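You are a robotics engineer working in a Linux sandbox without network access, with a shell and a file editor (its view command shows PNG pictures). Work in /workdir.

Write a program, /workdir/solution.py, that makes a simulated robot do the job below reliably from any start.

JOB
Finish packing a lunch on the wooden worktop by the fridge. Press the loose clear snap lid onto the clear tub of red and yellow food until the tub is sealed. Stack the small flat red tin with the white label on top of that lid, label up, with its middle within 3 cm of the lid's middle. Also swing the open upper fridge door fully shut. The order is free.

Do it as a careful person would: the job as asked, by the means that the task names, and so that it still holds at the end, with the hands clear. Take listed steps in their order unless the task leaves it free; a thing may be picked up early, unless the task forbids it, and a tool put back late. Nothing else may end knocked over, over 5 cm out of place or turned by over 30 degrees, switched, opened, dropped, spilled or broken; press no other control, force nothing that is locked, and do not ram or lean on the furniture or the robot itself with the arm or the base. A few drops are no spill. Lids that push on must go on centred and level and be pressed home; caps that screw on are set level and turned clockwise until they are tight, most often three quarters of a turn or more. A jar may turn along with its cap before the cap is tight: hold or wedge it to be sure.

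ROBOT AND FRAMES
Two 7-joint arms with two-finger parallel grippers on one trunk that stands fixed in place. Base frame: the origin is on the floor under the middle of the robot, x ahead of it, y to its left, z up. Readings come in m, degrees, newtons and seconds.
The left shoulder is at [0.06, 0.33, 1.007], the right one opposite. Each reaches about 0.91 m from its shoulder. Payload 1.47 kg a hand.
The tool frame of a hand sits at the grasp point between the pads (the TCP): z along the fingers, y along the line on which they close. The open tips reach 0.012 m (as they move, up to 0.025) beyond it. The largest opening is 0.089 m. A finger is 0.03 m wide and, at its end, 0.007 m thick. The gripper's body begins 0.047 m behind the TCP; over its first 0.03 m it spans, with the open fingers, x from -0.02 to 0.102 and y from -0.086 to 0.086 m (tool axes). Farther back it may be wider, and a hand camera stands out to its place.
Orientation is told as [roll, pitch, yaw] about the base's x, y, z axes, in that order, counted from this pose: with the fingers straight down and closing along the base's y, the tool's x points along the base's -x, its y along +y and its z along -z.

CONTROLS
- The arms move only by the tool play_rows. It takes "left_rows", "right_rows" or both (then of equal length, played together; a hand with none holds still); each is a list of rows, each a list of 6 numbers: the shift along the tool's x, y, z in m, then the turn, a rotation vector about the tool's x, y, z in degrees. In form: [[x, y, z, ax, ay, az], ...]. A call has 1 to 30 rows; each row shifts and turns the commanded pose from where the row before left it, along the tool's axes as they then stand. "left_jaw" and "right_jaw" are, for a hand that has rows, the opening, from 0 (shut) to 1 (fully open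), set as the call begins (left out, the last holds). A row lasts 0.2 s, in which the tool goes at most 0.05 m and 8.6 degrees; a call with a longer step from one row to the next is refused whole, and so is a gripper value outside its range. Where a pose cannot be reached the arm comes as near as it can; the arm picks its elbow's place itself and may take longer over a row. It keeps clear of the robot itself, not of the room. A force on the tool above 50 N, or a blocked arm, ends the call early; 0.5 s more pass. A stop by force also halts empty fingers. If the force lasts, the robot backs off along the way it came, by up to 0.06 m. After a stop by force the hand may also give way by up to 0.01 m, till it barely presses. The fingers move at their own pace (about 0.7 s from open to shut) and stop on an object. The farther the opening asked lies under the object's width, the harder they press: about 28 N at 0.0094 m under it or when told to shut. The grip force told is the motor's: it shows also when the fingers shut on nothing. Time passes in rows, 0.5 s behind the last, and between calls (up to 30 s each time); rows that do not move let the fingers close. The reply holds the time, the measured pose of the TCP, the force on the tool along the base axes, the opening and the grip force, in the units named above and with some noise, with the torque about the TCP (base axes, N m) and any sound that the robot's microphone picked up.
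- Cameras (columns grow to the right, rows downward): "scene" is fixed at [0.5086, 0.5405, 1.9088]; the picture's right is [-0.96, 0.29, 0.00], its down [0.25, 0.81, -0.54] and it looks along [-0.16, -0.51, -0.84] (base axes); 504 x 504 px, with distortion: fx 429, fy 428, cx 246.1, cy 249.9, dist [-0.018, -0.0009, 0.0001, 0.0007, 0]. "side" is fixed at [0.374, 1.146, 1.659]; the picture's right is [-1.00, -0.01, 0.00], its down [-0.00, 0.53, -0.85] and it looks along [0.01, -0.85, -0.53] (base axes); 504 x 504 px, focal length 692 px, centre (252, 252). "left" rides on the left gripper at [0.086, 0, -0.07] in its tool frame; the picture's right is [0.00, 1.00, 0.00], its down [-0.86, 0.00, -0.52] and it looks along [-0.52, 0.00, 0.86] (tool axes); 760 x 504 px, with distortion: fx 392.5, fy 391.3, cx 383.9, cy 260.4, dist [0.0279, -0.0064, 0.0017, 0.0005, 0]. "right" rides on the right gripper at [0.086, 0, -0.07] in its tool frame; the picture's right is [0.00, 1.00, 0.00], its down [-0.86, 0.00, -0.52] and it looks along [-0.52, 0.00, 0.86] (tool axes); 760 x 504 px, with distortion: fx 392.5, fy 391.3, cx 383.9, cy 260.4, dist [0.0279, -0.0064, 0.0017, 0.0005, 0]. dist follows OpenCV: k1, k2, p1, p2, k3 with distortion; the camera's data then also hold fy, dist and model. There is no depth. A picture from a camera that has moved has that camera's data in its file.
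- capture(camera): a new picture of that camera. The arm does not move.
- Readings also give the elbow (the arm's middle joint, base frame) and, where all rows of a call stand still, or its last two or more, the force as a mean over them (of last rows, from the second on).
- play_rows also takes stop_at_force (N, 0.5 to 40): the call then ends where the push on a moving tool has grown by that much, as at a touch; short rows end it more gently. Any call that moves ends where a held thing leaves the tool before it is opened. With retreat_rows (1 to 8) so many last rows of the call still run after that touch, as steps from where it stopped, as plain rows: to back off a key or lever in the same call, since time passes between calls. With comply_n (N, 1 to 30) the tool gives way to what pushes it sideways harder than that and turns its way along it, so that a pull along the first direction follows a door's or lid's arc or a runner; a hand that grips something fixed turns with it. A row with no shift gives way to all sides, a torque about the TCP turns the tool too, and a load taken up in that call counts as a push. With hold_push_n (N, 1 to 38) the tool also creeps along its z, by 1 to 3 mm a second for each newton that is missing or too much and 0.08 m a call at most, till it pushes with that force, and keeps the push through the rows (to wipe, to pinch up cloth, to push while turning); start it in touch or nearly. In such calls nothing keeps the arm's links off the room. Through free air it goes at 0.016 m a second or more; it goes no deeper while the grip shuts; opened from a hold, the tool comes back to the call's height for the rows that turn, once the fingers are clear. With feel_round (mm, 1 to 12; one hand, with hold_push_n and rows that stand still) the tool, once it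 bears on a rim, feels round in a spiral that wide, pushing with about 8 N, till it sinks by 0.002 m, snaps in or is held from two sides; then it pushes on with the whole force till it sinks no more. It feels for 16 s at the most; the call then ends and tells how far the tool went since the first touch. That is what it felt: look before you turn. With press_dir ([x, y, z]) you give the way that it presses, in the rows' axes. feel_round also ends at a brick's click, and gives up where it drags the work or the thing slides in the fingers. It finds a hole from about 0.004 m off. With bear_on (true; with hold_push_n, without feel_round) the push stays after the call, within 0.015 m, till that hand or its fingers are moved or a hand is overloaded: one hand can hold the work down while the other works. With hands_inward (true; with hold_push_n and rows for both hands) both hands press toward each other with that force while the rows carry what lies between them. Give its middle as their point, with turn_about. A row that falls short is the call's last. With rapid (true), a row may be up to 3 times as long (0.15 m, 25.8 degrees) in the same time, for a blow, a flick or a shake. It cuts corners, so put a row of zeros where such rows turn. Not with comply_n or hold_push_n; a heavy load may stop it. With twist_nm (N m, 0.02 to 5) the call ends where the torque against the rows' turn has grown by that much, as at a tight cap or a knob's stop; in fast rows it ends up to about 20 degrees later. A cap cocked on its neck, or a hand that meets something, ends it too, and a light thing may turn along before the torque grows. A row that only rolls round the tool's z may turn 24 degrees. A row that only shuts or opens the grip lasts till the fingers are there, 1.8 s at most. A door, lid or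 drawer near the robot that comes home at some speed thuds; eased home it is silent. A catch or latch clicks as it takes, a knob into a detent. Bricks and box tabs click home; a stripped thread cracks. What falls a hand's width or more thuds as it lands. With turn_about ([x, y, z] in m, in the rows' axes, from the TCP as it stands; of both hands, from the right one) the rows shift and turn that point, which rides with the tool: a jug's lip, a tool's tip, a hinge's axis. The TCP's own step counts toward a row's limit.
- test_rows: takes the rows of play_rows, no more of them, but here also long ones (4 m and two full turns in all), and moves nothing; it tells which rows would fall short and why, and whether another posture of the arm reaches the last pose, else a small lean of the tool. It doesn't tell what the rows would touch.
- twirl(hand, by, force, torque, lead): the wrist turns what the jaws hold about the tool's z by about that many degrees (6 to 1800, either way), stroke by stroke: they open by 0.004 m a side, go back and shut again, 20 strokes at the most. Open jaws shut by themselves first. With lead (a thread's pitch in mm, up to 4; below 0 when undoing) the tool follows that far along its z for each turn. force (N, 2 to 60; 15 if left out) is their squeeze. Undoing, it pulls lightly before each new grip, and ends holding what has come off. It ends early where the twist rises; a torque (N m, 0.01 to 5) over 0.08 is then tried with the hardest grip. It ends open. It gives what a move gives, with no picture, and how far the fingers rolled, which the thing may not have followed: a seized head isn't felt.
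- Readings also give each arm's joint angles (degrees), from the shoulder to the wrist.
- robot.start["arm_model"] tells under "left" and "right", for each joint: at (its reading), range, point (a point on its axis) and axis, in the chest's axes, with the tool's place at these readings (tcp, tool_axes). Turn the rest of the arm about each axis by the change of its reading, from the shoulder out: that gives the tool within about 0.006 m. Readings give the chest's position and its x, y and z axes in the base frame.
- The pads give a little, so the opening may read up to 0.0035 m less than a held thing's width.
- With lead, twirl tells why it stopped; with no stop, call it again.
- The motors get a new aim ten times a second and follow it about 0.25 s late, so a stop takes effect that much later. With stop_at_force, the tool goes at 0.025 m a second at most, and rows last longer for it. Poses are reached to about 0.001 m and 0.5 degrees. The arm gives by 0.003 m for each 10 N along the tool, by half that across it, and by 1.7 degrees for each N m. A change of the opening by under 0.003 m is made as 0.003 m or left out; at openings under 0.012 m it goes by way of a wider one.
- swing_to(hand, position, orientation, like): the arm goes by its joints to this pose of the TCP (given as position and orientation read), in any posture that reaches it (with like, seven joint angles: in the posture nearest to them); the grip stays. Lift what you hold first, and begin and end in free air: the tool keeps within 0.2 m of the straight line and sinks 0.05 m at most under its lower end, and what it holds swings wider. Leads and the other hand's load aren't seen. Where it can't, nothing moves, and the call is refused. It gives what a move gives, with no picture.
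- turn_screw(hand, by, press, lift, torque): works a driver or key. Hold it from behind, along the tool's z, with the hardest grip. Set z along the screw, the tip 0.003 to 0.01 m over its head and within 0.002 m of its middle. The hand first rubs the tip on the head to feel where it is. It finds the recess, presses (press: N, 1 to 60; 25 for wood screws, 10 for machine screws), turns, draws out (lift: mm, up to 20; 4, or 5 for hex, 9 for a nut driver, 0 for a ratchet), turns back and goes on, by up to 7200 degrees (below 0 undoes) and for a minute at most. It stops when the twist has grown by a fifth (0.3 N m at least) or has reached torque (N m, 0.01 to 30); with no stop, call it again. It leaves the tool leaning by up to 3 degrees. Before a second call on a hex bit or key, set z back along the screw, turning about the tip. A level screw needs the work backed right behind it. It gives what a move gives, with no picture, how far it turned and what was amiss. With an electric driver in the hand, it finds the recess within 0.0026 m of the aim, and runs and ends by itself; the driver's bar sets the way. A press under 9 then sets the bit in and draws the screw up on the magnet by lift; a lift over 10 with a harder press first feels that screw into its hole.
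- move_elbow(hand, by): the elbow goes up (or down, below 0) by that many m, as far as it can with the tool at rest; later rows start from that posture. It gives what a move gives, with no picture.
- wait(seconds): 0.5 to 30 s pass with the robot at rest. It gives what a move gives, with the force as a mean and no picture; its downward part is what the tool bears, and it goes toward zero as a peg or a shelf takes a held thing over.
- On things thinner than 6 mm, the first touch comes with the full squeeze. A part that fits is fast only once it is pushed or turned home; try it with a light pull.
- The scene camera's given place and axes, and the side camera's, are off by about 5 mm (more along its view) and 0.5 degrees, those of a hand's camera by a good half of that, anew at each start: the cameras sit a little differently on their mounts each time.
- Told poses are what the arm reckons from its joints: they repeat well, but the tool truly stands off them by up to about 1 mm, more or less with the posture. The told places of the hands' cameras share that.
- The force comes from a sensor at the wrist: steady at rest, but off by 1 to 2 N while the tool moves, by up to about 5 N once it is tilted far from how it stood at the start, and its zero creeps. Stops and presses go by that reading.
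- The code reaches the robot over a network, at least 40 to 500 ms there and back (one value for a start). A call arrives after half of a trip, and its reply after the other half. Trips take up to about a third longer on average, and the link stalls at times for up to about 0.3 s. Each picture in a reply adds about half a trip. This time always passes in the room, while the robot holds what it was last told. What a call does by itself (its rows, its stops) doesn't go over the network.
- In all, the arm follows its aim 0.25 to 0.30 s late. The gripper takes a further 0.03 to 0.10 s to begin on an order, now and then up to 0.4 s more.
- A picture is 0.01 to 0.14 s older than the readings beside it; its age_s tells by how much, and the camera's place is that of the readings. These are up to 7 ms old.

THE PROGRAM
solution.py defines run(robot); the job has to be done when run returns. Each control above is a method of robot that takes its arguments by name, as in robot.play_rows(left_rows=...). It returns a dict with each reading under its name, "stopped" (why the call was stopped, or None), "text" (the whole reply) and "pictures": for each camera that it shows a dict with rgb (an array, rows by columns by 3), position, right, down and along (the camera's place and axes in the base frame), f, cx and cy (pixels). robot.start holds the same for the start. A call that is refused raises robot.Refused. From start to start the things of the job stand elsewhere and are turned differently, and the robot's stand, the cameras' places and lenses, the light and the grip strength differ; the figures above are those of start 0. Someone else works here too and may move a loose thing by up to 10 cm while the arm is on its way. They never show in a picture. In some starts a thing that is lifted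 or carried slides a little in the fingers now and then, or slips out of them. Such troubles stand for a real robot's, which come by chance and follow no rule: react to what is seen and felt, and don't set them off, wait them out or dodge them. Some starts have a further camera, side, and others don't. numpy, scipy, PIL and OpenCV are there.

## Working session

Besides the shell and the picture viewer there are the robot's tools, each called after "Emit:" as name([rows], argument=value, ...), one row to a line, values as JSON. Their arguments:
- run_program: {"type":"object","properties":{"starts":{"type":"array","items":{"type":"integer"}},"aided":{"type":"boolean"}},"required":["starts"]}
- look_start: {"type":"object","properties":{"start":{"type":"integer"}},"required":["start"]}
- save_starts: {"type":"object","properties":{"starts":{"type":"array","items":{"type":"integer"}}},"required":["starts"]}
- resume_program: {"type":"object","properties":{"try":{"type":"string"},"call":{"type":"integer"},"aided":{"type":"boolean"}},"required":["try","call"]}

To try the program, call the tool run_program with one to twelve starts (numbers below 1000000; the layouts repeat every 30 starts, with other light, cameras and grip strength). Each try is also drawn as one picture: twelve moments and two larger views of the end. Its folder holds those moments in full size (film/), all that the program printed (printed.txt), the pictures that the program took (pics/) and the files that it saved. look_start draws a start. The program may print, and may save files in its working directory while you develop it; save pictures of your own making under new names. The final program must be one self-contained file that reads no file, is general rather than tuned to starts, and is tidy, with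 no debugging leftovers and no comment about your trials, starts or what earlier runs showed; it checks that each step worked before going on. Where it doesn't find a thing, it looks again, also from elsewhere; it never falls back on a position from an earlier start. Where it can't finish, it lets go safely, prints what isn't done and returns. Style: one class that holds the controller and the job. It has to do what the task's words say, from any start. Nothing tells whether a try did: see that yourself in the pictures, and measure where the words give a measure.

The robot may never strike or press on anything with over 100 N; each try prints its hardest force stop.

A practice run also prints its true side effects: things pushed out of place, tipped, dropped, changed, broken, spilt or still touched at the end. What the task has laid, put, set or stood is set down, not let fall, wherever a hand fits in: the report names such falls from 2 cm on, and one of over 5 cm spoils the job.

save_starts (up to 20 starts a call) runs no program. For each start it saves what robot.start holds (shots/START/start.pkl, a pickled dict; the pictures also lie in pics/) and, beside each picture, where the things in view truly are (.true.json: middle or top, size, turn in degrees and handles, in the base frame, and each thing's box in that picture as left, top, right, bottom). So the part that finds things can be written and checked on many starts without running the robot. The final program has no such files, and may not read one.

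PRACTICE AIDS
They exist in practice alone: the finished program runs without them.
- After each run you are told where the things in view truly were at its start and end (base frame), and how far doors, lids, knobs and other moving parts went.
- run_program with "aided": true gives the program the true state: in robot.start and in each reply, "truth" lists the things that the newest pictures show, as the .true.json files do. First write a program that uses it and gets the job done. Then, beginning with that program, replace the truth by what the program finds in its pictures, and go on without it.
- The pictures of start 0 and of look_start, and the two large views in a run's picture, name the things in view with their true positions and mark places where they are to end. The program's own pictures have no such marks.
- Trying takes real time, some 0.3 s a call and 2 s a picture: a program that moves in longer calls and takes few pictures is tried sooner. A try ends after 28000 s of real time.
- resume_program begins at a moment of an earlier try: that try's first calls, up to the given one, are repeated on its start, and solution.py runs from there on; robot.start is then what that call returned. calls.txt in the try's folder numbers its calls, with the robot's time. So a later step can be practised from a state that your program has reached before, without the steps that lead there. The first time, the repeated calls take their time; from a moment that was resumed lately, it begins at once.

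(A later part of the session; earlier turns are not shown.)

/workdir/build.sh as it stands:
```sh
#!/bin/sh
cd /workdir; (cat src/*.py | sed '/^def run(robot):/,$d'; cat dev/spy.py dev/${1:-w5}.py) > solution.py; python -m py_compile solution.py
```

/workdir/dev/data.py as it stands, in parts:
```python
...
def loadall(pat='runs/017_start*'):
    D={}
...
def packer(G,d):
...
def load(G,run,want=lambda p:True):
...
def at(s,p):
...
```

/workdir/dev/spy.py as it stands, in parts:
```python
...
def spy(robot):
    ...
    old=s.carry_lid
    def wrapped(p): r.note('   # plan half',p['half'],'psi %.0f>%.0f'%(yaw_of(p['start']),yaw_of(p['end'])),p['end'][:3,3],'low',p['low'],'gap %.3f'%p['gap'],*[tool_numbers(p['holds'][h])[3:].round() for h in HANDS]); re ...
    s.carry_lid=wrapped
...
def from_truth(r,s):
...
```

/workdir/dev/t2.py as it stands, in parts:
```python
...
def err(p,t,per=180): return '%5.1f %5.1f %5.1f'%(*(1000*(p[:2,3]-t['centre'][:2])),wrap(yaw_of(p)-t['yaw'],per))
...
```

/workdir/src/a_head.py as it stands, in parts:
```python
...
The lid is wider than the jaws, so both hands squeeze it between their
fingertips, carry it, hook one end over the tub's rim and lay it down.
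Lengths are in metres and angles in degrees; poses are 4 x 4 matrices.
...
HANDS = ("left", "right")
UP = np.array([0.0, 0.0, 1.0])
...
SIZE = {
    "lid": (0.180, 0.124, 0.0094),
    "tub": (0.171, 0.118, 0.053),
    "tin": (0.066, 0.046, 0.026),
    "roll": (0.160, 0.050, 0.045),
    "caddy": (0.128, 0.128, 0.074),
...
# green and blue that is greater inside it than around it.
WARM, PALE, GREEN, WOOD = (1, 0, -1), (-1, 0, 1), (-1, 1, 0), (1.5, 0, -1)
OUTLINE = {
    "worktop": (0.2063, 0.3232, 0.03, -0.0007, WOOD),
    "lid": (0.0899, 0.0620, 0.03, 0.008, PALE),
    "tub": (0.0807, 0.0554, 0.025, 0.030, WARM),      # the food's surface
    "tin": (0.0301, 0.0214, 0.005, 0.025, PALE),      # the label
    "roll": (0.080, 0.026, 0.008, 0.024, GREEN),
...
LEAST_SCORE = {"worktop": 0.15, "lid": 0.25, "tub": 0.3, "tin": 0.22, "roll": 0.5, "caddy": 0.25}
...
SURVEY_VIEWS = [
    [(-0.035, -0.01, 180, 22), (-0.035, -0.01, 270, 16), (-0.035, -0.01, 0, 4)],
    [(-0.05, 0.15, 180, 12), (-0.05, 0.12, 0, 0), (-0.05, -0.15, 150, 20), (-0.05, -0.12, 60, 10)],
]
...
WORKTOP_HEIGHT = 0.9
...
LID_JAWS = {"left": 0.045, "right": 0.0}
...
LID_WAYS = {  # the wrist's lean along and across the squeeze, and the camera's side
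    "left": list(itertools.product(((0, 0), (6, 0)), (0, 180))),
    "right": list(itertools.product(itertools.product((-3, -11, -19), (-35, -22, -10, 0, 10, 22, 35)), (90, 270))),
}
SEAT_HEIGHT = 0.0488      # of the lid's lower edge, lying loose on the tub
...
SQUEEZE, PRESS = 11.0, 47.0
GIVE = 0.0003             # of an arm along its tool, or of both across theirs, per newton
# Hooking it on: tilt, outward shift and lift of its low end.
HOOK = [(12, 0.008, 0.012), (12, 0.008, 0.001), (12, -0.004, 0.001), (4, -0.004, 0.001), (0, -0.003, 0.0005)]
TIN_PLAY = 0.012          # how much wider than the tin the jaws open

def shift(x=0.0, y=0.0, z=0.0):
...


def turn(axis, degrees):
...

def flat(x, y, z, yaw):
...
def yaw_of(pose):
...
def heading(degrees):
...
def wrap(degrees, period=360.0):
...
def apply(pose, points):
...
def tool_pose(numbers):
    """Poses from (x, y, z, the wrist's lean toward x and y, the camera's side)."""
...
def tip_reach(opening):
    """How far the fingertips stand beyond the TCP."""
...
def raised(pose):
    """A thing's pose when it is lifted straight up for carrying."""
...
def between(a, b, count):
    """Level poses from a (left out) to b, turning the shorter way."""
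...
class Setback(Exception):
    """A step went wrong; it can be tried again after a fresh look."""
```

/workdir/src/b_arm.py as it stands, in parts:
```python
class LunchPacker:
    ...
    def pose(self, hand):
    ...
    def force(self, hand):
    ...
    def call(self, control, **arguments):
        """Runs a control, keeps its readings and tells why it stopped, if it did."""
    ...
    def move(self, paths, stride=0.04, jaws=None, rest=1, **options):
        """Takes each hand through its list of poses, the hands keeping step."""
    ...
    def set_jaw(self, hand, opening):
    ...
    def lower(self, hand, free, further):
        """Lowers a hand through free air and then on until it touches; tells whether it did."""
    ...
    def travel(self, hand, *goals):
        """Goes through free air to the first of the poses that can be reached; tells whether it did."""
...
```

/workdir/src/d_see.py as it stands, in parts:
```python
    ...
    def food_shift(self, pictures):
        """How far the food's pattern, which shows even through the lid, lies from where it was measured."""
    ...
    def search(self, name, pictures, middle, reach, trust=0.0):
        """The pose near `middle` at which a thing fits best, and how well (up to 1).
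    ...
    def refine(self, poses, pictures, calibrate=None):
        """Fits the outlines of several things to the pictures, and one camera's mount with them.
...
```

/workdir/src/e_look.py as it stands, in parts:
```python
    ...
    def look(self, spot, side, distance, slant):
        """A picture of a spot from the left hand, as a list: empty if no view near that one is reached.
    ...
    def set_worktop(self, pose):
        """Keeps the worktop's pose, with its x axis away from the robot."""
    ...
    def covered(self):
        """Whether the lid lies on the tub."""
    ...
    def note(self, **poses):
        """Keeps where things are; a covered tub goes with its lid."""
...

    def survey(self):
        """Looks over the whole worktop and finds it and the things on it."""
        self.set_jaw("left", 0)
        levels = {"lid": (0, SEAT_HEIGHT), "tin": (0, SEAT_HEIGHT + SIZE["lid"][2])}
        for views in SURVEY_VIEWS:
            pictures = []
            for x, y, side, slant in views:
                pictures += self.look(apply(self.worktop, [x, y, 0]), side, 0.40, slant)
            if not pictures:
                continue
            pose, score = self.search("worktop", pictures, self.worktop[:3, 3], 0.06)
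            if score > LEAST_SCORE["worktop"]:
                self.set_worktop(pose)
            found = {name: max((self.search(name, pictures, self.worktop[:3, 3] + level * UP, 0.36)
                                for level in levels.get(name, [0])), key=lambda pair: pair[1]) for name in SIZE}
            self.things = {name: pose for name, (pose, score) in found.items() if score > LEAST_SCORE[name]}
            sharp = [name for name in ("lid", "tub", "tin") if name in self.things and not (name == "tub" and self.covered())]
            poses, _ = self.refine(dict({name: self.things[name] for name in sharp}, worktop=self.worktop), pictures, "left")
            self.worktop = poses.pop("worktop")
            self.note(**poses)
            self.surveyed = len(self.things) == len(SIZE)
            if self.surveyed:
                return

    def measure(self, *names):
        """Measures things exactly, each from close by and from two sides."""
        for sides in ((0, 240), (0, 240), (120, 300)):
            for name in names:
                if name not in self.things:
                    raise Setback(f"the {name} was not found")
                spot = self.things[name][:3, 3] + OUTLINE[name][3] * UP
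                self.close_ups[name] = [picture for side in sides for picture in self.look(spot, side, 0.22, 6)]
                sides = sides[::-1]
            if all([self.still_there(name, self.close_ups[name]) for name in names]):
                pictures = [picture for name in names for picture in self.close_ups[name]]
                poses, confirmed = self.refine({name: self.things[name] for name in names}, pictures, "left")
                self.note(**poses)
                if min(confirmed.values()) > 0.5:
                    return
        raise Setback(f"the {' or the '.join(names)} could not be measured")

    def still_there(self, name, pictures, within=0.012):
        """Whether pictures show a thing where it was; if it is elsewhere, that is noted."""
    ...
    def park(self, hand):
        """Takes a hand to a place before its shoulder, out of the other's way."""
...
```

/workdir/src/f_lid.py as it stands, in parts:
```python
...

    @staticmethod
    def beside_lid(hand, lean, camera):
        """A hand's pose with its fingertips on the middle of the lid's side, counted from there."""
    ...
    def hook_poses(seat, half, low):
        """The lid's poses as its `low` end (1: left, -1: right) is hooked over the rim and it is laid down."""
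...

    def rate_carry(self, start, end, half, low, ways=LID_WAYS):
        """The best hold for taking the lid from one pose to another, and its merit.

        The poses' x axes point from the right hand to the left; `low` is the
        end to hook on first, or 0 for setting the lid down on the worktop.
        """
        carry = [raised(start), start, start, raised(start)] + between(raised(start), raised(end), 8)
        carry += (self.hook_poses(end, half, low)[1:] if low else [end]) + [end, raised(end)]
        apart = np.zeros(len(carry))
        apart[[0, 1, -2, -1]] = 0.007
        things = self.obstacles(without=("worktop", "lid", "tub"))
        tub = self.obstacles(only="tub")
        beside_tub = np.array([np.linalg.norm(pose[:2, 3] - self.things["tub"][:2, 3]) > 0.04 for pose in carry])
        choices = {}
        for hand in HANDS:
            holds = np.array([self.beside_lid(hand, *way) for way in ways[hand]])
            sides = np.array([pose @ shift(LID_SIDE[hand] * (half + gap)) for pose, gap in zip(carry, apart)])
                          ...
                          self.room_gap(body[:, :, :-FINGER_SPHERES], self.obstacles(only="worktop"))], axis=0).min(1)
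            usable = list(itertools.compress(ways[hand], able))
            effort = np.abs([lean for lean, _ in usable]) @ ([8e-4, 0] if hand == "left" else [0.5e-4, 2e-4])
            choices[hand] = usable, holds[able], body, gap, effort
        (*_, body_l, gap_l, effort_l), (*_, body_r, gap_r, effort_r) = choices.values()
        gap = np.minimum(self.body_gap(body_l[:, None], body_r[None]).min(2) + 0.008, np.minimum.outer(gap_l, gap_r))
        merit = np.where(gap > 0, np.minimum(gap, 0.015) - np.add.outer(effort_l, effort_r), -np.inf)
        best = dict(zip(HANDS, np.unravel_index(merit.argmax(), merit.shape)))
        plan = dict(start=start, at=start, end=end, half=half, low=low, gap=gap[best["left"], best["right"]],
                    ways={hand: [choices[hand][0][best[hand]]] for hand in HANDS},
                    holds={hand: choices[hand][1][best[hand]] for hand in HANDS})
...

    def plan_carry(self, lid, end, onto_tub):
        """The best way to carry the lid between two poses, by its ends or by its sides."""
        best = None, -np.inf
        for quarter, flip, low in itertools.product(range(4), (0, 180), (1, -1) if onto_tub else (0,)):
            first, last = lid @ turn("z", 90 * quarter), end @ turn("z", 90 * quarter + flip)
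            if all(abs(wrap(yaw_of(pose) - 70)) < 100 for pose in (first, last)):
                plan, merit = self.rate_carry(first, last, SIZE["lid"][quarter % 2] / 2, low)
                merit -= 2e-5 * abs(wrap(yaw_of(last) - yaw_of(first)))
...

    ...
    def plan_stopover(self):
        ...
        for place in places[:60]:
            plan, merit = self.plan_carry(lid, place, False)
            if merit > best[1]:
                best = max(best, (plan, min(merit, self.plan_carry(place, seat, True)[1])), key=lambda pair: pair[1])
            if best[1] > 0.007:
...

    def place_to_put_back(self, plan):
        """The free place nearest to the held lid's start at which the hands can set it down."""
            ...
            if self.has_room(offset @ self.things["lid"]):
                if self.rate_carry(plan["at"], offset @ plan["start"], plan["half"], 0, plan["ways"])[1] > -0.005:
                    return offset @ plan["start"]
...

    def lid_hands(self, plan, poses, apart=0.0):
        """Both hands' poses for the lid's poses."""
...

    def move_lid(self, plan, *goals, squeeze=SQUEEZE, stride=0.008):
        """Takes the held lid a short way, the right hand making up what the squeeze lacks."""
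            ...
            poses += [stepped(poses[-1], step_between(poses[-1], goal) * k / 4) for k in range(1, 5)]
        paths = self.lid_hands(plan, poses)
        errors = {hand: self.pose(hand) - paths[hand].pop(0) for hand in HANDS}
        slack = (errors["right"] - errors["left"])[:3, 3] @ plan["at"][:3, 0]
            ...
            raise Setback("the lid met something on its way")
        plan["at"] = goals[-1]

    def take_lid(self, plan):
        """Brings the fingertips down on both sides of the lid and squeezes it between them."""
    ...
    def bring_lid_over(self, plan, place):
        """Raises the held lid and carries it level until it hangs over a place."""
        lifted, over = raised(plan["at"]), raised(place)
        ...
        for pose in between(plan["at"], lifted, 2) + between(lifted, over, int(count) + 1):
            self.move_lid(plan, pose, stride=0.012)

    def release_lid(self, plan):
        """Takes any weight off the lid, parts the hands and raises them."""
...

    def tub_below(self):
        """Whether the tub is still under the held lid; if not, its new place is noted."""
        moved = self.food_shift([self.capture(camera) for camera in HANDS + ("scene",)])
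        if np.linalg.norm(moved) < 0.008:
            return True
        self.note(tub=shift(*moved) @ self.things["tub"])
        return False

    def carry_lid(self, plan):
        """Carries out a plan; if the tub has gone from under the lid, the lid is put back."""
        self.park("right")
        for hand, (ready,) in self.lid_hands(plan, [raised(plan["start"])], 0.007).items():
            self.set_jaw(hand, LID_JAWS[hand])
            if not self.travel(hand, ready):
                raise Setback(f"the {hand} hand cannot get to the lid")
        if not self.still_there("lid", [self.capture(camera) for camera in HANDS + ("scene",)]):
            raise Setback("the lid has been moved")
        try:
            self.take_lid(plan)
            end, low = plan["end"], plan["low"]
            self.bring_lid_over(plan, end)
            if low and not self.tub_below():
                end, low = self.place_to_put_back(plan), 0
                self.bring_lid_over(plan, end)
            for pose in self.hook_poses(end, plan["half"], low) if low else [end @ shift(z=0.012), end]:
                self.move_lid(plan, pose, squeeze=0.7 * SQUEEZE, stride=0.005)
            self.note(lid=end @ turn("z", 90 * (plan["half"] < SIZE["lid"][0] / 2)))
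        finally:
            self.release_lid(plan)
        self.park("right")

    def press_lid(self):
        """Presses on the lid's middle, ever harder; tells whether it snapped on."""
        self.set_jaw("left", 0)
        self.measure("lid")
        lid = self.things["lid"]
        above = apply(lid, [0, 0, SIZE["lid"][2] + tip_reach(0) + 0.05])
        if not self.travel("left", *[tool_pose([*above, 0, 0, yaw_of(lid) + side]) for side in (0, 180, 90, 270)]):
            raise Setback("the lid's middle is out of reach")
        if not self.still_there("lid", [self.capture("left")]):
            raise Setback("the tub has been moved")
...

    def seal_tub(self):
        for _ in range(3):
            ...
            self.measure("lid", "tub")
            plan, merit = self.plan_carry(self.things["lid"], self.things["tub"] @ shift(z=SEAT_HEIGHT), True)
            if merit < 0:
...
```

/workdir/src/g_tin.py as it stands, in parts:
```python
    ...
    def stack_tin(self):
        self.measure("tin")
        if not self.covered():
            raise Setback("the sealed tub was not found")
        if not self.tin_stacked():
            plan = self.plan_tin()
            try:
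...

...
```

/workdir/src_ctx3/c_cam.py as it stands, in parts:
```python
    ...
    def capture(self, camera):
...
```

```bash
cd /workdir; grep -l feel_round dev/*.py; echo; sed -n '14,60p' dev/e8.py | cut -c1-220; cut -c1-150 runs/015_start0/printed.txt | head -45
```

```text
        for h,sg in zip(H,(1,-1)):
            p,R=b.pose(h); a[h+'_rows']=b.rows(p,R,b.path(p,R,c+Rz(yaw)@(rel[h][0]+[sg*gap,0,0]),Rz(yaw)@rel[h][1],n=n))
        b.up(robot.play_rows(**a,**kw))
    T=np.array(b.truth['food tub']['centre']); T[2]=.974
    to(T,48,12,hands_inward=True,hold_push_n=8); sh('carry'); tr()
    for da,dw,dy in [(0,0,0),(2,0,0),(4,0,0),(-4,0,0),(0,2,0),(0,3,0),(0,4,0),(0,-2,0),(0,-3,0),(0,-4,0),(0,0,2),(0,0,4),(0,0,-3),(0,0,0)]:
        t=b.truth['food tub']; T=np.array(t['centre']); ty=t['yaw']+180
        G=T+Rz(ty)@[da,dw,0]/1000; G[2]=.966
        to(G,ty+dy,4,hands_inward=True,hold_push_n=8); print('OFF',da,dw,dy); tr()
        G[2]=.954
        to(G,ty+dy,8); sh('  down'); tr()
        to(G,ty+dy,3,gap=.008); tr()
        l=b.truth['lid']; C=np.array(l['centre'])
        to(C,l['yaw'],3,gap=.004)
        z=[[0]*6]*8
        b.up(robot.play_rows(left_rows=z,right_rows=z,hands_inward=True,hold_push_n=8))
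        C[2]=.966
        to(C,l['yaw'],4,hands_inward=True,hold_push_n=8)
carry L 0.9946 [6.6, 5.0, 0.1] R 0.9935 [-5.9, -5.0, 0.1] None None
      lid-tub 0.7 0.7 yaw 0 tilt 1 [0.967, 0.979] [0.486, 0.165, 0.927] -132.0
OFF 0 0 0
     above lid-tub 0.0 0.0 yaw 0 tilt 0 [0.958, 0.969] [0.486, 0.165, 0.927] -132.0
  down L 0.9732 [3.4, 4.9, 0.9] R 0.9752 [-4.2, -3.3, 2.4] None None
     wiggled lid-tub -0.7 -0.7 yaw 0 tilt 0 [0.949, 0.958] [0.485, 0.166, 0.927] -132.0
     released lid-tub -0.7 -0.7 yaw 0 tilt 0 [0.949, 0.958] [0.485, 0.165, 0.927] -132.0
   OK
OFF 2 0 0
     above lid-tub 0.7 0.7 yaw 0 tilt 0 [0.958, 0.969] [0.485, 0.165, 0.927] -132.0
  down L 0.9742 [3.1, 6.1, 0.3] R 0.975 [-3.6, -5.5, 2.1] None None
     wiggled lid-tub 0.0 0.0 yaw 0 tilt 0 [0.949, 0.959] [0.486, 0.167, 0.927] -133.0
     released lid-tub -0.7 0.7 yaw -1 tilt 0 [0.949, 0.958] [0.486, 0.166, 0.927] -133.0
   OK
OFF 0 2 0
     above lid-tub -2.0 2.2 yaw 1 tilt 0 [0.959, 0.97] [0.485, 0.166, 0.927] -133.0
  down L 0.9741 [4.0, 4.4, 1.5] R 0.9743 [-4.4, -4.1, 0.2] None None
     wiggled lid-tub -0.7 -0.7 yaw 1 tilt 1 [0.948, 0.96] [0.482, 0.169, 0.927] -134.0
     released lid-tub -0.7 0.7 yaw 0 tilt 0 [0.949, 0.958] [0.482, 0.168, 0.927] -134.0
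   OK
OFF -2 -2 0
     above lid-tub -2.2 -2.0 yaw 0 tilt 1 [0.959, 0.97] [0.482, 0.168, 0.927] -134.0
  down L 0.9739 [6.2, 4.8, 2.1] R 0.9826 [-3.2, -1.0, 11.5] None None
     wiggled lid-tub -2.4 -4.8 yaw 4 tilt 4 [0.945, 0.966] [0.48, 0.166, 0.927] -137.0
     released lid-tub -185.8 -140.4 yaw 129 tilt 126 [-0.006, 0.18] [0.483, 0.167, 0.927] -137.0
   OK
Traceback (most recent call last):
  File "solution.py", line 128, in run
    to(C,l['yaw'],3,gap=.004)
    ~~^^^^^^^^^^^^^^^^^^^^^^^
  File "solution.py", line 112, in to
    b.up(robot.play_rows(**a,**kw))
         ~~~~~~~~~~~~~~~^^^^^^^^^^
Refused: row 1 steps farther than a row can; nothing moved
```

```bash
cd /workdir; grep 'OFF\|released\|slid lid' runs/016_start0/printed.txt | cut -c1-80 | tail -18; grep -i 'OFF\|lid-tub' runs/014_start0/printed.txt | cut -c1-90 | head -40
```

```text
OFF 0 0 0 -1
     slid lid-tub -2.0 2.2 yaw 1 tilt 14 [0.944, 1.002] [0.476, 0.148, 0.927] -1
     released lid-tub -2.1 0.8 yaw 1 tilt 2 [0.947, 0.964] [0.476, 0.149, 0.927]
OFF 2 2 0 -1
     slid lid-tub -1.3 1.5 yaw 0 tilt 13 [0.945, 0.999] [0.478, 0.152, 0.927] -1
     released lid-tub -0.7 -0.7 yaw 0 tilt 0 [0.949, 0.958] [0.477, 0.154, 0.927
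OFF -2 -2 0 -1
     slid lid-tub -0.8 -2.1 yaw -1 tilt 12 [0.949, 0.997] [0.478, 0.154, 0.927] 
     released lid-tub -1.4 0.1 yaw -1 tilt 0 [0.949, 0.958] [0.479, 0.153, 0.927
OFF 0 0 2 -1
     slid lid-tub -1.4 0.1 yaw 2 tilt 12 [0.95, 0.997] [0.479, 0.154, 0.927] -13
     released lid-tub 0.0 0.0 yaw 0 tilt 0 [0.949, 0.958] [0.479, 0.153, 0.927] 
OFF 3 -3 -2 -1
     slid lid-tub 0.0 0.0 yaw 0 tilt 11 [0.95, 0.996] [0.486, 0.156, 0.927] -132
     released lid-tub 0.0 0.0 yaw -1 tilt 0 [0.949, 0.958] [0.486, 0.155, 0.927]
OFF -3 3 2 -1
     slid lid-tub -2.8 1.6 yaw 2 tilt 13 [0.948, 0.999] [0.486, 0.156, 0.927] -1
     released lid-tub -0.7 0.7 yaw 0 tilt 0 [0.949, 0.958] [0.484, 0.156, 0.927]
     lid-tub 0.0 0.0 yaw 0 tilt 1 [0.967, 0.981] [0.486, 0.165, 0.927] -132.0
OFF 0 0 0
     lid-tub -0.7 0.7 yaw 0 tilt 1 [0.96, 0.972] [0.486, 0.165, 0.927] -132.0
     lid-tub 0.0 0.0 yaw 0 tilt 1 [0.948, 0.96] [0.486, 0.165, 0.927] -132.0
     lid-tub -0.7 0.7 yaw 0 tilt 0 [0.949, 0.958] [0.486, 0.164, 0.927] -132.0
OFF 2 0 0
     lid-tub 2.1 -0.8 yaw 0 tilt 0 [0.961, 0.971] [0.486, 0.164, 0.927] -132.0
     lid-tub 2.2 0.6 yaw 0 tilt 1 [0.95, 0.963] [0.486, 0.164, 0.927] -132.0
     lid-tub -0.7 0.7 yaw -1 tilt 0 [0.949, 0.958] [0.485, 0.166, 0.927] -131.0
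OFF 4 0 0
     lid-tub 2.8 -0.1 yaw 0 tilt 0 [0.962, 0.973] [0.484, 0.166, 0.927] -131.0
     lid-tub 4.2 -0.2 yaw 0 tilt 1 [0.951, 0.963] [0.484, 0.166, 0.927] -131.0
     lid-tub 2.0 -2.2 yaw -1 tilt 2 [0.949, 0.964] [0.484, 0.166, 0.927] -131.0
OFF -4 0 0
     lid-tub -4.9 1.0 yaw 1 tilt 3 [0.958, 0.975] [0.485, 0.167, 0.927] -131.0
     lid-tub -4.2 0.2 yaw 0 tilt 1 [0.95, 0.963] [0.485, 0.167, 0.927] -131.0
     lid-tub -7.1 0.4 yaw 0 tilt 2 [0.946, 0.965] [0.485, 0.167, 0.927] -131.0
OFF 0 2 0
     lid-tub -1.3 1.5 yaw 0 tilt 2 [0.958, 0.976] [0.484, 0.166, 0.927] -131.0
     lid-tub -0.6 2.2 yaw 0 tilt 3 [0.946, 0.968] [0.485, 0.166, 0.927] -131.0
     lid-tub -2.1 -12.6 yaw -8 tilt 5 [0.945, 0.969] [0.484, 0.166, 0.927] -131.0
OFF 0 3 0
     lid-tub -0.6 2.2 yaw 0 tilt 5 [0.955, 0.978] [0.484, 0.166, 0.927] -131.0
     lid-tub 0.8 2.1 yaw 0 tilt 2 [0.949, 0.963] [0.484, 0.166, 0.927] -131.0
     lid-tub 0.0 0.0 yaw 0 tilt 0 [0.949, 0.958] [0.482, 0.164, 0.927] -132.0
OFF 0 4 0
     lid-tub -0.5 3.6 yaw 0 tilt 0 [0.961, 0.972] [0.482, 0.164, 0.927] -132.0
     lid-tub 0.2 4.2 yaw 0 tilt 2 [0.949, 0.963] [0.482, 0.164, 0.927] -132.0
     lid-tub -1.3 1.5 yaw 0 tilt 2 [0.949, 0.963] [0.481, 0.164, 0.927] -132.0
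OFF 0 -2 0
     lid-tub -0.1 -1.4 yaw 0 tilt 2 [0.959, 0.972] [0.481, 0.163, 0.927] -132.0
     lid-tub -0.1 -1.4 yaw 0 tilt 2 [0.949, 0.963] [0.481, 0.163, 0.927] -132.0
     lid-tub -0.7 -0.7 yaw 0 tilt 0 [0.949, 0.958] [0.48, 0.163, 0.927] -132.0
OFF 0 -3 0
     lid-tub -0.8 -2.1 yaw 0 tilt 0 [0.961, 0.972] [0.48, 0.162, 0.927] -132.0
     lid-tub -0.9 -3.5 yaw 0 tilt 1 [0.951, 0.963] [0.48, 0.162, 0.927] -132.0
     lid-tub -2.3 -3.4 yaw 0 tilt 3 [0.946, 0.965] [0.48, 0.162, 0.927] -132.0
OFF 0 -4 0
     lid-tub -1.0 -4.9 yaw 0 tilt 3 [0.957, 0.977] [0.48, 0.162, 0.927] -132.0
     lid-tub 1.2 -4.3 yaw 0 tilt 3 [0.946, 0.965] [0.48, 0.162, 0.927] -132.0
```

```bash
cd /workdir; cat > dev/w8.py <<'EOF'
E=[(0,3,0),(-3,0,0),(3,-3,0),(0,-2,2),(-2,2,-3),(0,5,0)]
def run(robot):
    r,s=spy(robot); from_truth(r,s)
    def see():
        r.capture(camera='left'); t,l=r.T['food tub'],r.T['lid']; tub=flat(*t['centre'][:2],.9,t['yaw']); s.things['tub']=tub
        s.things['lid']=flat(*l['centre'][:2],.9 if l['centre'][2]<.92 else l['centre'][2]-.0047,l['yaw'])
        return '%4.1f %4.1f y%2.0f t%d %s'%(*(apply(np.linalg.inv(tub),l['centre'])[:2]*1e3),wrap(l['yaw']-t['yaw'],180),l['tilt'],[round(1e3*z-900) for z in l['foot_top_z']])
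    s.capture=lambda c:None; s.still_there=lambda *a,**k:True
    for method in ('spiral','feel'):
      for e in E:
        s.things['tub']=s.things['tub']
        plan,m=s.plan_carry(s.things['lid'],s.things['tub']@flat(e[0]/1e3,e[1]/1e3,SEAT_HEIGHT+.004,e[2]),False)
        s.carry_lid(plan); s.set_jaw('left',0); lid=s.things['lid']
        s.travel('left',tool_pose([*lid[:2,3],1.02,0,0,yaw_of(lid)])); a=see(); t0=s.things['tub'][:2,3].copy(); up=s.pose('left')
        s.lower('left',.025,.02); z0=s.pose('left')[2,3]; info=''
        if method=='feel':
            s.call('play_rows',left_rows=[[0.]*6]*3,hold_push_n=10,feel_round=6); info=s.state['text'][-260:]
        else:
            k=np.arange(61); P=np.minimum(k/40,(60-k)/8).clip(0,1)[:,None]*.005*np.c_[np.cos(k*np.pi/6),np.sin(k*np.pi/6)]
            R=np.c_[np.diff(P,axis=0),np.zeros((60,4))]
            for j in (0,30): s.call('play_rows',left_rows=R[j:j+30].tolist(),hold_push_n=3); info+=' z%.4f F%s'%(s.pose('left')[2,3],s.force('left'))
        z1=s.pose('left')[2,3]; s.move({'left':[shift(z=.04)@s.pose('left')]},stride=.01)
        b=see(); print(method,e,'|',a,'|',b,'| z %.4f %.4f tub moved %.0f'%(z0,z1,1e3*np.linalg.norm(s.things['tub'][:2,3]-t0)),info if method=='spiral' else ''); r.note(info)
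EOF
./build.sh w8
```

```text
(no output)
```

Emit:
run_program(starts=[120], aided=true)

```text
start 120: the program ran to its end; ended at 823 s after 369 calls; force stops 0; side effects: food tub was pushed out of place; picture: runs/027_start120/film.png
truly, at the start (base frame, m): fridge door middle [0.669, -0.622, 1.262], turned to 35.0 degrees (shut 0.0, open 112.0); food tub middle [0.486, 0.165, 0.927], turned -132.0 degrees; tea tin middle [0.55, 0.073, 0.913], turned 70.0 degrees; lid middle [0.332, 0.332, 0.905], turned 45.0 degrees
truly, at the end (base frame, m): fridge door middle [0.669, -0.622, 1.262], turned to 35.0 degrees (shut 0.0, open 112.0); food tub middle [0.535, 0.226, 0.927], turned -130.0 degrees; tea tin middle [0.55, 0.073, 0.913], turned 70.0 degrees; lid middle [0.54, 0.216, 0.957], turned 50.0 degrees; bin bag roll middle [0.619, 0.307, 0.922], turned 141.0 degrees; caddy lid middle [0.732, 0.152, 0.968], turned 45.0 degrees; tea bag caddy middle [0.732, 0.152, 0.931], turned 45.0 degrees
truly, parts that move: fridge door turns from 0 (shut) to 112 (open) degrees: 35 at the start, 35 to 35 on the way, 35 at the end; contact grill lid turns from 0 (shut) to 98 (open) degrees: -0 at the start, -0 to -0 on the way, -0 at the end
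spiral (0, 3, 0) |  1.6  2.8 y 0 t3 [46, 65] | -1.4  0.1 y-1 t0 [49, 58] | z 0.9845 0.9824 tub moved 10  z0.9848 F[ 0.9 -0.7  3. ] z0.9824 F[-1.9 -0.3  3.4]
spiral (-3, 0, 0) |  2.2  0.6 y 1 t2 [48, 63] | -0.0  0.0 y 1 t0 [49, 58] | z 0.9850 0.9824 tub moved 17  z0.9824 F[1.1 0.1 2.7] z0.9824 F[-1.6  0.   3.5]
spiral (3, -3, 0) |  6.9 -3.3 y-2 t4 [45, 70] | -0.7 -0.7 y 1 t0 [49, 58] | z 0.9868 0.9824 tub moved 6  z0.9849 F[-0.5 -0.1  1.1] z0.9824 F[-0.8 -0.8  2.9]
spiral (0, -2, 2) |  4.2 -0.2 y 1 t2 [46, 65] |  0.0  0.0 y 0 t0 [49, 58] | z 0.9852 0.9825 tub moved 8  z0.9823 F[ 1.7 -0.6  2.6] z0.9825 F[-2.6 -0.3  3.4]
spiral (-2, 2, -3) | -0.7 -0.7 y 0 t0 [49, 58] |  0.0  0.0 y 0 t0 [49, 58] | z 0.9825 0.9824 tub moved 15  z0.9823 F[ 1.  -0.2  2.7] z0.9824 F[-1.6  0.1  3.6]
spiral (0, 5, 0) |  4.6  6.8 y 0 t4 [45, 70] |  4.2  8.9 y 0 t4 [45, 68] | z 0.9864 0.9851 tub moved 16  z0.9858 F[1.1 0.  1.8] z0.9851 F[-1.7  0.4  3.7]
feel (0, 3, 0) |  3.0  2.6 y 0 t4 [46, 69] |  1.1  4.9 y-1 t3 [46, 65] | z 0.9867 0.9838 tub moved 7 
feel (-3, 0, 0) |  0.0  0.0 y 0 t0 [49, 58] |  0.0  0.0 y 0 t0 [49, 58] | z 0.9822 0.9822 tub moved 6 
feel (3, -3, 0) |  7.6 -2.8 y 0 t3 [46, 68] | 10.0  0.5 y 0 t2 [46, 63] | z 0.9864 0.9839 tub moved 1 
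feel (0, -2, 2) | -0.9 -2.1 y 2 t2 [49, 63] |  0.0  0.0 y 0 t0 [49, 58] | z 0.9852 0.9820 tub moved 4 
feel (-2, 2, -3) |  0.6 -0.8 y-3 t0 [53, 63] |  0.0  0.0 y 1 t0 [49, 58] | z 0.9870 0.9819 tub moved 4 
feel (0, 5, 0) |  4.3  7.4 y-1 t4 [45, 69] |  4.4 10.3 y 0 t4 [45, 68] | z 0.9864 0.9859 tub moved 8
```

```bash
cd /workdir; python - <<'EOF'
p='src/f_lid.py'; s=open(p).read()
a=s.index("    @staticmethod\n    def hook_poses"); b=s.index("    def rate_carry")
s=s[:a]+s[b:]
s=s.replace("def rate_carry(self, start, end, half, low, ways=LID_WAYS):","def rate_carry(self, start, end, half, ways=LID_WAYS):")
s=s.replace('''        The poses' x axes point from the right hand to the left; `low` is the
        end to hook on first, or 0 for setting the lid down on the worktop.
''','''        The poses' x axes point from the right hand to the left, `half` away.
''')
s=s.replace('''        carry = [raised(start), start, start, raised(start)] + between(raised(start), raised(end), 8)
        carry += (self.hook_poses(end, half, low)[1:] if low else [end]) + [end, raised(end)]
''','''        carry = [raised(start), start, start, raised(start), *between(raised(start), raised(end), 8), end, end, raised(end)]
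''')
s=s.replace("half=half, low=low, gap","half=half, gap")
s=s.replace("def plan_carry(self, lid, end, onto_tub):","def plan_carry(self, lid, end):")
s=s.replace("for quarter, flip, low in itertools.product(range(4), (0, 180), (1, -1) if onto_tub else (0,)):","for quarter, flip in itertools.product(range(4), (0, 180)):")
s=s.replace('SIZE["lid"][quarter % 2] / 2, low)','SIZE["lid"][quarter % 2] / 2)')
s=s.replace("self.plan_carry(lid, place, False)","self.plan_carry(lid, place)").replace("self.plan_carry(place, seat, True)","self.plan_carry(place, seat)")
s=s.replace('plan["half"], 0, plan["ways"])','plan["half"], plan["ways"])')
s=s.replace('self.things["tub"] @ shift(z=SEAT_HEIGHT), True)','self.things["tub"] @ shift(z=SEAT_HEIGHT))')
old=s[s.index("    def move_lid("):s.index("        paths = self.lid_hands(plan, poses)\n        errors")]
s=s.replace(old,'''    def move_lid(self, plan, goal, squeeze=SQUEEZE, stride=0.012):
        """Takes the held lid a short way, the right hand making up what the squeeze lacks."""
        poses = [plan["at"]] + between(plan["at"], goal, 2)
''')
s=s.replace('plan["at"] = goals[-1]','plan["at"] = goal')
s=s.replace("self.move_lid(plan, pose, stride=0.012)","self.move_lid(plan, pose)")
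s=s.replace('''    def release_lid(self''','''    def lower_lid(self, plan, place):
        """Lowers the held lid to just above a place, easing the squeeze so that it will not spring aside."""
        for height, share in ((0.02, 0.7), (0.009, 0.5)):
            self.move_lid(plan, shift(z=height) @ place, share * SQUEEZE, stride=0.008)

    def release_lid(self''')
a=s.index("    def tub_below"); b=s.index("    def seal_tub")
s=s[:a]+'''    def tub_below(self):
        """Whether the tub is still under the held lid; if not, its new place is noted."""
        moved = self.food_shift([self.capture(hand) for hand in HANDS])
        if np.linalg.norm(moved) < 0.01:
            return True
        self.note(tub=shift(*moved) @ self.things["tub"])
        return False

    def carry_lid(self, plan):
        """Carries out a plan; if the tub has gone from under the lid, the lid is put back."""
        self.park("right")
        for hand, (ready,) in self.lid_hands(plan, [raised(plan["start"])], 0.007).items():
            self.set_jaw(hand, LID_JAWS[hand])
            if not self.travel(hand, ready):
                raise Setback(f"the {hand} hand cannot get to the lid")
        if not self.still_there("lid", [self.capture(camera) for camera in HANDS + ("scene",)]):
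            raise Setback("the lid has been moved")
        try:
            self.take_lid(plan)
            end = plan["end"]
            self.bring_lid_over(plan, end)
            onto_tub = end[2, 3] > WORKTOP_HEIGHT + SEAT_HEIGHT / 2
            if onto_tub and not self.tub_below():
                end, onto_tub = self.place_to_put_back(plan), False
                self.bring_lid_over(plan, end)
            self.move_lid(plan, shift(z=0.004 if onto_tub else 0.001) @ end, SQUEEZE / 2, stride=0.004)
            self.note(lid=end @ turn("z", 90 * (plan["half"] < SIZE["lid"][0] / 2)))
        finally:
            self.release_lid(plan)
        self.park("right")

    def rub_lid(self, seated):
        """Slides the lid round under the fingertip, ever wider, until the TCP has sunk to `seated`."""
        middle = self.pose("left")
        radii = (0, 0.0025, 0.004, 0.0055, 0.007, 0.0085, 0.01)
        for inner, outer in zip(radii, radii[1:]):
            middle[2, 3] = self.pose("left")[2, 3]
            lap = [shift(*(radius * heading(30 * k))) @ middle for k, radius in enumerate(np.linspace(inner, outer, 13))]
            self.move({"left": lap[1:]}, hold_push_n=3, rest=2)
            if self.pose("left")[2, 3] < seated:
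                return

    def push_lid(self, idle):
        """Pushes ever harder till the lid snaps, giving way to sideways forces, then eases off the same way."""
        pushed = np.zeros(3)
        for _ in range(16):
            force = self.force("left") - idle
            if "snap" in self.heard or force[2] > PRESS - 1:
                break
            step = GIVE * np.r_[force[:2], -1.5 * min(PRESS - force[2], 9)]
            pushed += step
            if self.move({"left": [shift(*step) @ self.pose("left")]}, rest=2):
                break
        self.move({"left": [shift(*-pushed) @ self.pose("left")]}, stride=0.004)

    def press_lid(self):
        """Seats the lid on the tub's rim and presses it home; tells whether it snapped on."""
        self.set_jaw("left", 0)
        self.measure("lid")
        lid = self.things["lid"]
        top = apply(lid, [0, 0, SIZE["lid"][2] + tip_reach(0)])
        if not self.travel("left", *[tool_pose([*(top + 0.05 * UP), 0, 0, yaw_of(lid) + side])
                                     for side in (0, 180, 90, 270)]):
            raise Setback("the lid's middle is out of reach")
        if not self.still_there("lid", [self.capture("left")]):
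            raise Setback("the tub has been moved")
        idle = self.force("left")
        self.heard = ""
        touched = self.lower("left", 0.035, 0.022)
        if touched:
            if self.pose("left")[2, 3] > top[2] + 0.0005:
                self.rub_lid(top[2] + 0.0005)
            self.push_lid(idle)
        self.move({"left": [shift(z=0.05) @ self.pose("left")]}, stride=0.01)
        if not touched:
            raise Setback("the lid was not under the finger")
        return "snap" in self.heard

'''+s[b:]
a=s.index("    def lower_lid"); b=s.index("    def release_lid")
s=s[:a]+s[b:]
s=s.replace('''        """Raises the held lid and carries it level until it hangs over a place."""''','''        """Raises the held lid, carries it level and lowers it to just above a place.

        The squeeze is eased on the way down, so that the lid will not spring aside when it is let go.
        """''')
s=s.replace('''            self.move_lid(plan, pose)
''','''            self.move_lid(plan, pose)
        for height, share in ((0.022, 0.7), (0.009, 0.5)):
            self.move_lid(plan, shift(z=height) @ place, share * SQUEEZE, stride=0.008)
''')
open(p,'w').write(s)
p='src/a_head.py'; s=open(p).read()
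a=s.index("# Hooking it on"); b=s.index("TIN_PLAY")
s=s[:a]+s[b:]
s=s.replace("fingertips, carry it, hook one end over the tub's rim and lay it down.","fingertips and lay it on the tub; one fingertip then rubs it into its seat\nand presses it home.")
open(p,'w').write(s)
p='dev/spy.py'; s=open(p).read()
s=s.replace("'low',p['low'],","")
open(p,'w').write(s)
EOF
cat dev/t6.py | head -30
cat > dev/t19.py <<'EOF'
from t2 import *
D=loadall()
def tin(mix,size):
    OUTLINE['tin']=(*size,0.005,0.025,mix); res=[]
    for st,(s,pics,T) in S.items():
        pp=pics[:3]; pose,score=s.search('tin',pp,s.worktop[:3,3],.36); _,false=s.search('tin',pp,s.worktop[:3,3]+.058*UP,.36)
        ok=np.linalg.norm(pose[:2,3]-T['centre'][:2])<.008; res.append('%.2f%s/%.2f'%(score,'' if ok else '!',false))
    print(mix,size,*res)
    for run,groups in (('024_start133',[((92,95),0),((101,),0),((114,117),1),((127,129,132),1),((136,140,144,148),1)]),):
        s,P=L; out=[]
        for ns,on in groups:
            pp=[P[n] for n in ns]; at(s,pp[0]); T=pp[0]['truth']['tea tin']
            pose,score=s.search('tin',pp,np.r_[T['centre'][:2],.9+.058*on]+[.02,.01,0],.12); q,c=s.refine({'tin':pose},pp); out.append(err(pose,T)+' s%.2f >'%score+err(q['tin'],T)+' c%.2f'%c['tin'])
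        print('    ',' | '.join(out))
S={}
for st,d in D.items():
    s,pics=packer(G,d); S[st]=(s,pics,d['truth']['tea tin'])
s,pics=load(G,'024_start133'); L=(s,{p['n']:p for p in pics})
for mix in (PALE,(-1,0,2),(-1,1,1),(0,0,1)):
    tin(mix,(0.0301,0.0214))
tin((-1,0,2),(0.032,0.0225))
EOF
python dev/t19.py
```

```text
from t3 import *
for st,d in D.items():
    s,pics=packer(G,d); T=d['truth']; out=[]; t=time.time()
    L=[p for p in pics if p['tag']=='over' and p['camera'] in sys.argv[1]]; W=s.worktop; P={}
    if sys.argv[1]=='left':
        s.worktop,sc=s.search('worktop',L,W[:3,3]+[.03,.05,0],.15); s.worktop=s.worktop@turn('z',180*(s.worktop[:2,0]@s.worktop[:2,3]<0)); out.append('top %.2f'%sc); P['worktop']=s.worktop
    for n in TN:
        p,sc=s.search(n,L,W[:3,3],.36); e=np.linalg.norm(p[:2,3]-T[TN[n]]['centre'][:2])
        if n in ('lid','tub','tin'): P[n]=p
        out.append('%s %.2f %3.0f %3.0f'%(n,sc,e*1e3,wrap(yaw_of(p)-T[TN[n]]['yaw'],90 if n=='caddy' else 180)))
    print(st,' | '.join(out),'%.1fs'%(time.time()-t))
    if sys.argv[1]=='left':
        P,c=s.refine(P,L,'left'); w=np.linalg.inv(W)@P['worktop']
        print('     ',(s.mount['left']*[1e3,1e3,1e3,1,1,1]).round(1),' | '.join(err(P[n],T[TN[n]]) for n in ('lid','tub','tin')),(w[:2,3]*1e3).round(1),'%.2f'%yaw_of(w),list(c.values()))
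(-1, 0, 1) (0.0301, 0.0214) 0.76/0.16 0.85/0.26 0.71/0.14 0.76/0.45 0.79/0.49 0.41!/0.25 0.73/0.47 0.85/0.25 0.75/0.28 0.80/0.31 0.73/0.12 0.82/0.11
      -1.0   1.0   3.4 s0.77 >  1.1  -1.4  -0.5 c0.78 |   2.0   1.0  -1.6 s0.62 >  1.5   1.4  -0.5 c1.00 |   2.0 -14.0 -89.6 s0.12 > -1.2 -15.5 -89.5 c0.49 |   8.0  -5.0 -89.6 s0.14 > 11.5  -1.0  89.3 c0.59 |  11.0  -5.0 -84.6 s0.23 >  9.0   0.5  89.8 c0.50
(-1, 0, 2) (0.0301, 0.0214) 0.82/0.41 0.88/0.24 0.77/0.28 0.84/0.52 0.81/0.49 0.40!/0.24 0.80/0.70 0.88/0.25 0.82/0.38 0.86/0.43 0.75/0.36 0.85/0.19
      -1.0   1.0  -1.6 s0.79 >  0.9  -1.2  -0.6 c0.93 |   2.0   1.0  -1.6 s0.73 >  1.5   1.4  -0.5 c1.00 |  -4.0   4.0  -0.6 s0.21 > -1.7  -0.5  -0.0 c1.00 |  -1.0   1.0  -0.6 s0.31 > -2.2   1.4   5.4 c0.86 |  -1.0   1.0  -0.6 s0.44 > -1.8   1.3   0.1 c1.00
(-1, 1, 1) (0.0301, 0.0214) 0.76/0.39 0.85/0.24 0.74/0.26 0.81/0.50 0.74/0.47 0.39!/0.24 0.77/0.66 0.83/0.24 0.79/0.37 0.82/0.41 0.70/0.36 0.81/0.21
      -1.0   1.0  -1.6 s0.73 >  1.0  -1.3  -0.4 c0.91 |   2.0   1.0  -1.6 s0.68 >  1.5   1.4  -0.5 c1.00 |  -4.0   4.0  -0.6 s0.24 > -1.7  -0.5  -0.0 c1.00 |  -1.0   1.0  -0.6 s0.29 > -2.2   1.4   5.4 c0.86 |  -1.0   1.0  -0.6 s0.43 > -1.8   1.3   0.1 c1.00
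(0, 0, 1) (0.0301, 0.0214) 0.80/0.38 0.85/0.29 0.71/0.25 0.81/0.51 0.71/0.47 0.37/0.25 0.75/0.66 0.82/0.23 0.81/0.37 0.82/0.40 0.71/0.35 0.79/0.22
      -1.0   1.0  -1.6 s0.75 >  0.9  -1.0  -0.5 c0.93 |   2.0   1.0  -1.6 s0.72 >  1.6   1.4  -0.4 c1.00 |  -4.0   4.0  -0.6 s0.28 > -1.6  -0.5   0.0 c1.00 |  -1.0   1.0  -0.6 s0.37 > -2.2   1.3   5.4 c0.84 |  -1.0   1.0  -0.6 s0.52 > -1.8   1.3   0.1 c1.00
(-1, 0, 2) (0.032, 0.0225) 0.66/0.43 0.81/0.23 0.71/0.29 0.79/0.49 0.78/0.50 0.38!/0.26 0.76/0.54 0.79/0.25 0.69/0.38 0.82/0.44 0.54/0.38 0.82/0.20
      -1.0   1.0   1.2 s0.62 >  1.2  -1.0  -0.3 c0.98 |   2.0   1.0  -3.6 s0.51 >  2.4   2.0  -0.3 c0.75 |  17.0  19.0   2.2 s0.08 > 18.5  15.3   3.6 c0.61 |  26.0 -23.0 -77.5 s0.01 > 29.4 -19.9 -80.3 c0.73 |  -1.0   4.0   2.2 s0.10 > -1.7   2.5   0.2 c0.94
```

```bash
cd /workdir; python - <<'EOF'
s=open('dev/t19.py').read()
s=s.replace("pp=pics[:3]","pp=[p for p in pics if p['tag']=='over' and p['camera']=='left']")
s=s[:s.index("for mix in (PALE")]+'''
for size in ((0.0301,0.0214),(0.029,0.0203),(0.028,0.0195)):
    tin((0,0,1),size)
tin((0,1,0),(0.029,0.0203))
'''
open('dev/t19.py','w').write(s)
EOF
python dev/t19.py
```

```text
(0, 0, 1) (0.0301, 0.0214) 0.80/0.38 0.78/0.17 0.65/0.25 0.46/0.46 0.79/0.45 0.55/0.20 0.72/0.26 0.79/0.23 0.78/0.37 0.81/0.40 0.69/0.35 0.79/0.12
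      -1.0   1.0  -1.6 s0.75 >  0.9  -1.0  -0.5 c0.93 |   2.0   1.0  -1.6 s0.72 >  1.6   1.4  -0.4 c1.00 |  -4.0   4.0  -0.6 s0.28 > -1.6  -0.5   0.0 c1.00 |  -1.0   1.0  -0.6 s0.37 > -2.2   1.3   5.4 c0.84 |  -1.0   1.0  -0.6 s0.52 > -1.8   1.3   0.1 c1.00
(0, 0, 1) (0.029, 0.0203) 0.82/0.40 0.77/0.25 0.70/0.26 0.47/0.45 0.79/0.44 0.62/0.24 0.73/0.34 0.78/0.25 0.76/0.50 0.77/0.46 0.71/0.41 0.78/0.24
      -1.0   1.0   0.6 s0.79 >  0.9  -1.2  -0.4 c1.00 |   2.0   1.0   0.6 s0.73 >  1.4   1.6  -0.5 c1.00 |  -4.0   1.0   1.6 s0.38 > -1.7  -0.5   0.0 c1.00 |  -4.0   1.0   1.6 s0.48 > -1.3   1.8   3.2 c0.87 |  -1.0   1.0   1.6 s0.62 > -1.8   1.3   0.0 c1.00
(0, 0, 1) (0.028, 0.0195) 0.80/0.39 0.72/0.32 0.70/0.25 0.46/0.44 0.76/0.44 0.64/0.30 0.70/0.34 0.74/0.25 0.72/0.50 0.70/0.45 0.68/0.40 0.73/0.33
      -1.0   1.0   0.6 s0.76 >  0.2  -2.8  -0.2 c0.50 |   2.0   1.0   0.6 s0.69 >  4.9   1.0  -0.3 c0.76 |  -4.0   1.0   1.6 s0.42 > -2.2  -3.2   0.2 c0.75 |  -4.0   1.0   1.6 s0.51 > -2.1   1.0   0.2 c0.97 |  -1.0   1.0   1.6 s0.63 > -1.9   1.1  -0.0 c1.00
(0, 1, 0) (0.029, 0.0203) 0.75/0.35 0.72/0.19 0.62/0.23 0.36/0.40 0.72/0.41 0.60/0.27 0.62/0.31 0.67/0.15 0.72/0.45 0.71/0.41 0.63/0.38 0.69/0.13
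      -1.0   1.0   0.6 s0.69 >  0.9  -1.2  -0.4 c1.00 |   2.0   1.0   0.6 s0.66 >  1.3   1.6  -0.6 c1.00 |  -4.0   1.0   1.6 s0.40 > -1.7  -0.5   0.0 c1.00 |  -1.0   1.0   1.6 s0.47 > -1.3   1.8   3.0 c0.88 |  -1.0   1.0   1.6 s0.60 > -1.8   1.3   0.1 c1.00
```

```bash
cd /workdir; python - <<'EOF'
p='src/a_head.py'; s=open(p).read()
s=s.replace('"tin": (0.0301, 0.0214, 0.005, 0.025, PALE),      # the label','"tin": (0.0293, 0.0206, 0.005, 0.025, BLUE),      # the label')
s=s.replace("WARM, PALE, GREEN, WOOD = (1, 0, -1), (-1, 0, 1), (-1, 1, 0), (1.5, 0, -1)","WARM, PALE, GREEN, BLUE, WOOD = (1, 0, -1), (-1, 0, 1), (-1, 1, 0), (0, 0, 1), (1.5, 0, -1)")
open(p,'w').write(s)
p='src/e_look.py'; s=open(p).read()
a=s.index('    def survey(self'); b=s.index('    def measure(self')
s=s[:a]+'''    def find_things(self, pictures):
        """Finds the things in pictures of the whole worktop: side by side, or already stacked."""
        middle = self.worktop[:3, 3]
        poses, scores = {}, {}
        for name in SIZE:
            poses[name], scores[name] = self.search(name, pictures, middle, 0.36)
        lid, score = self.search("lid", pictures, middle + SEAT_HEIGHT * UP, 0.36, trust=0.6)
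        if score > max(scores["lid"], scores["tub"]):
            poses["lid"], scores["lid"], scores["tub"] = lid, score, 0
            tin, score = self.search("tin", pictures, apply(lid, [0, 0, SIZE["lid"][2]]), 0.07)
            if score > scores["tin"]:
                poses["tin"], scores["tin"] = tin, score
        self.things = {name: poses[name] for name in SIZE if scores[name] > LEAST_SCORE[name]}
        sharp = {name: pose for name, pose in self.things.items() if name in ("lid", "tub", "tin")}
        poses, _ = self.refine(dict(sharp, worktop=self.worktop), pictures, "left")
        self.worktop = poses.pop("worktop")
        self.note(**poses)

    def survey(self):
        """Looks over the whole worktop, and again from elsewhere if a thing is missing."""
        self.set_jaw("left", 0)
        for views in SURVEY_VIEWS:
            pictures = [picture for x, y, side, slant in views
                        for picture in self.look(apply(self.worktop, [x, y, 0]), side, 0.40, slant)]
            if pictures:
                pose, score = self.search("worktop", pictures, self.worktop[:3, 3], 0.06)
                if score > LEAST_SCORE["worktop"]:
                    self.set_worktop(pose)
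                self.find_things(pictures)
                self.surveyed = len(self.things) == len(SIZE)
                if self.surveyed:
                    return

'''+s[b:]
open(p,'w').write(s)
p='src/g_tin.py'; s=open(p).read()
s=s.replace('''        self.measure("tin")
        if not self.covered():
            raise Setback("the sealed tub was not found")
''','''        if not self.covered():
            raise Setback("the sealed tub was not found")
        self.measure("lid", "tin")
''')
open(p,'w').write(s)
EOF
cat > dev/rep.py <<'EOF'
import sys,glob,re
for f in sorted(glob.glob('/workdir/runs/'+sys.argv[1]+'/log.txt')):
    L=open(f).read().split('\n'); out=[]
    for i,l in enumerate(L):
        if '# plan' in l: out.append('plan h'+l.split()[3]+' '+l.split()[5])
        if 'food_shift' in l: out.append('food '+' '.join('%.0f'%(1e3*float(x)) for x in re.findall(r'-?\d+\.\d*',l)))
        if 'press_lid>capture' in l:
            t=re.search(r'food tub \[(.*?)\] (\S+)',l); d=re.search(r' lid \[(.*?)\] (\S+) t(\d+)',l)
            a=[float(x) for x in t[1].split(',')]; b=[float(x) for x in d[1].split(',')]
            out.append('off %.0f %.0f t%s'%(1e3*(b[0]-a[0]),1e3*(b[1]-a[1]),d[3]))
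        if 'press_lid>lower' in l and 'stop_at' in l or 'rub_lid' in l: out.append(('rub' if 'rub_lid' in l else 'z')+'%.1f'%(1e3*float(re.search(r'l \[.*?, .*?, (.*?)\]',l)[1])-982.8))
        if 'snap' in l: out.append('SNAP'+re.search(r'F\[.*?, .*?, (.*?)\]',l)[1])
        if 'survey>look>capture' in l and (not out or out[-1]!='survey'): out.append('survey')
        if 'END' in l: out.append(l[9:])
        if 'REFUSED' in l: out.append('REFUSED')
    print(f.split('/')[-2],*out,sep=' | ')
EOF
./build.sh w6
```

```text
(no output)
```

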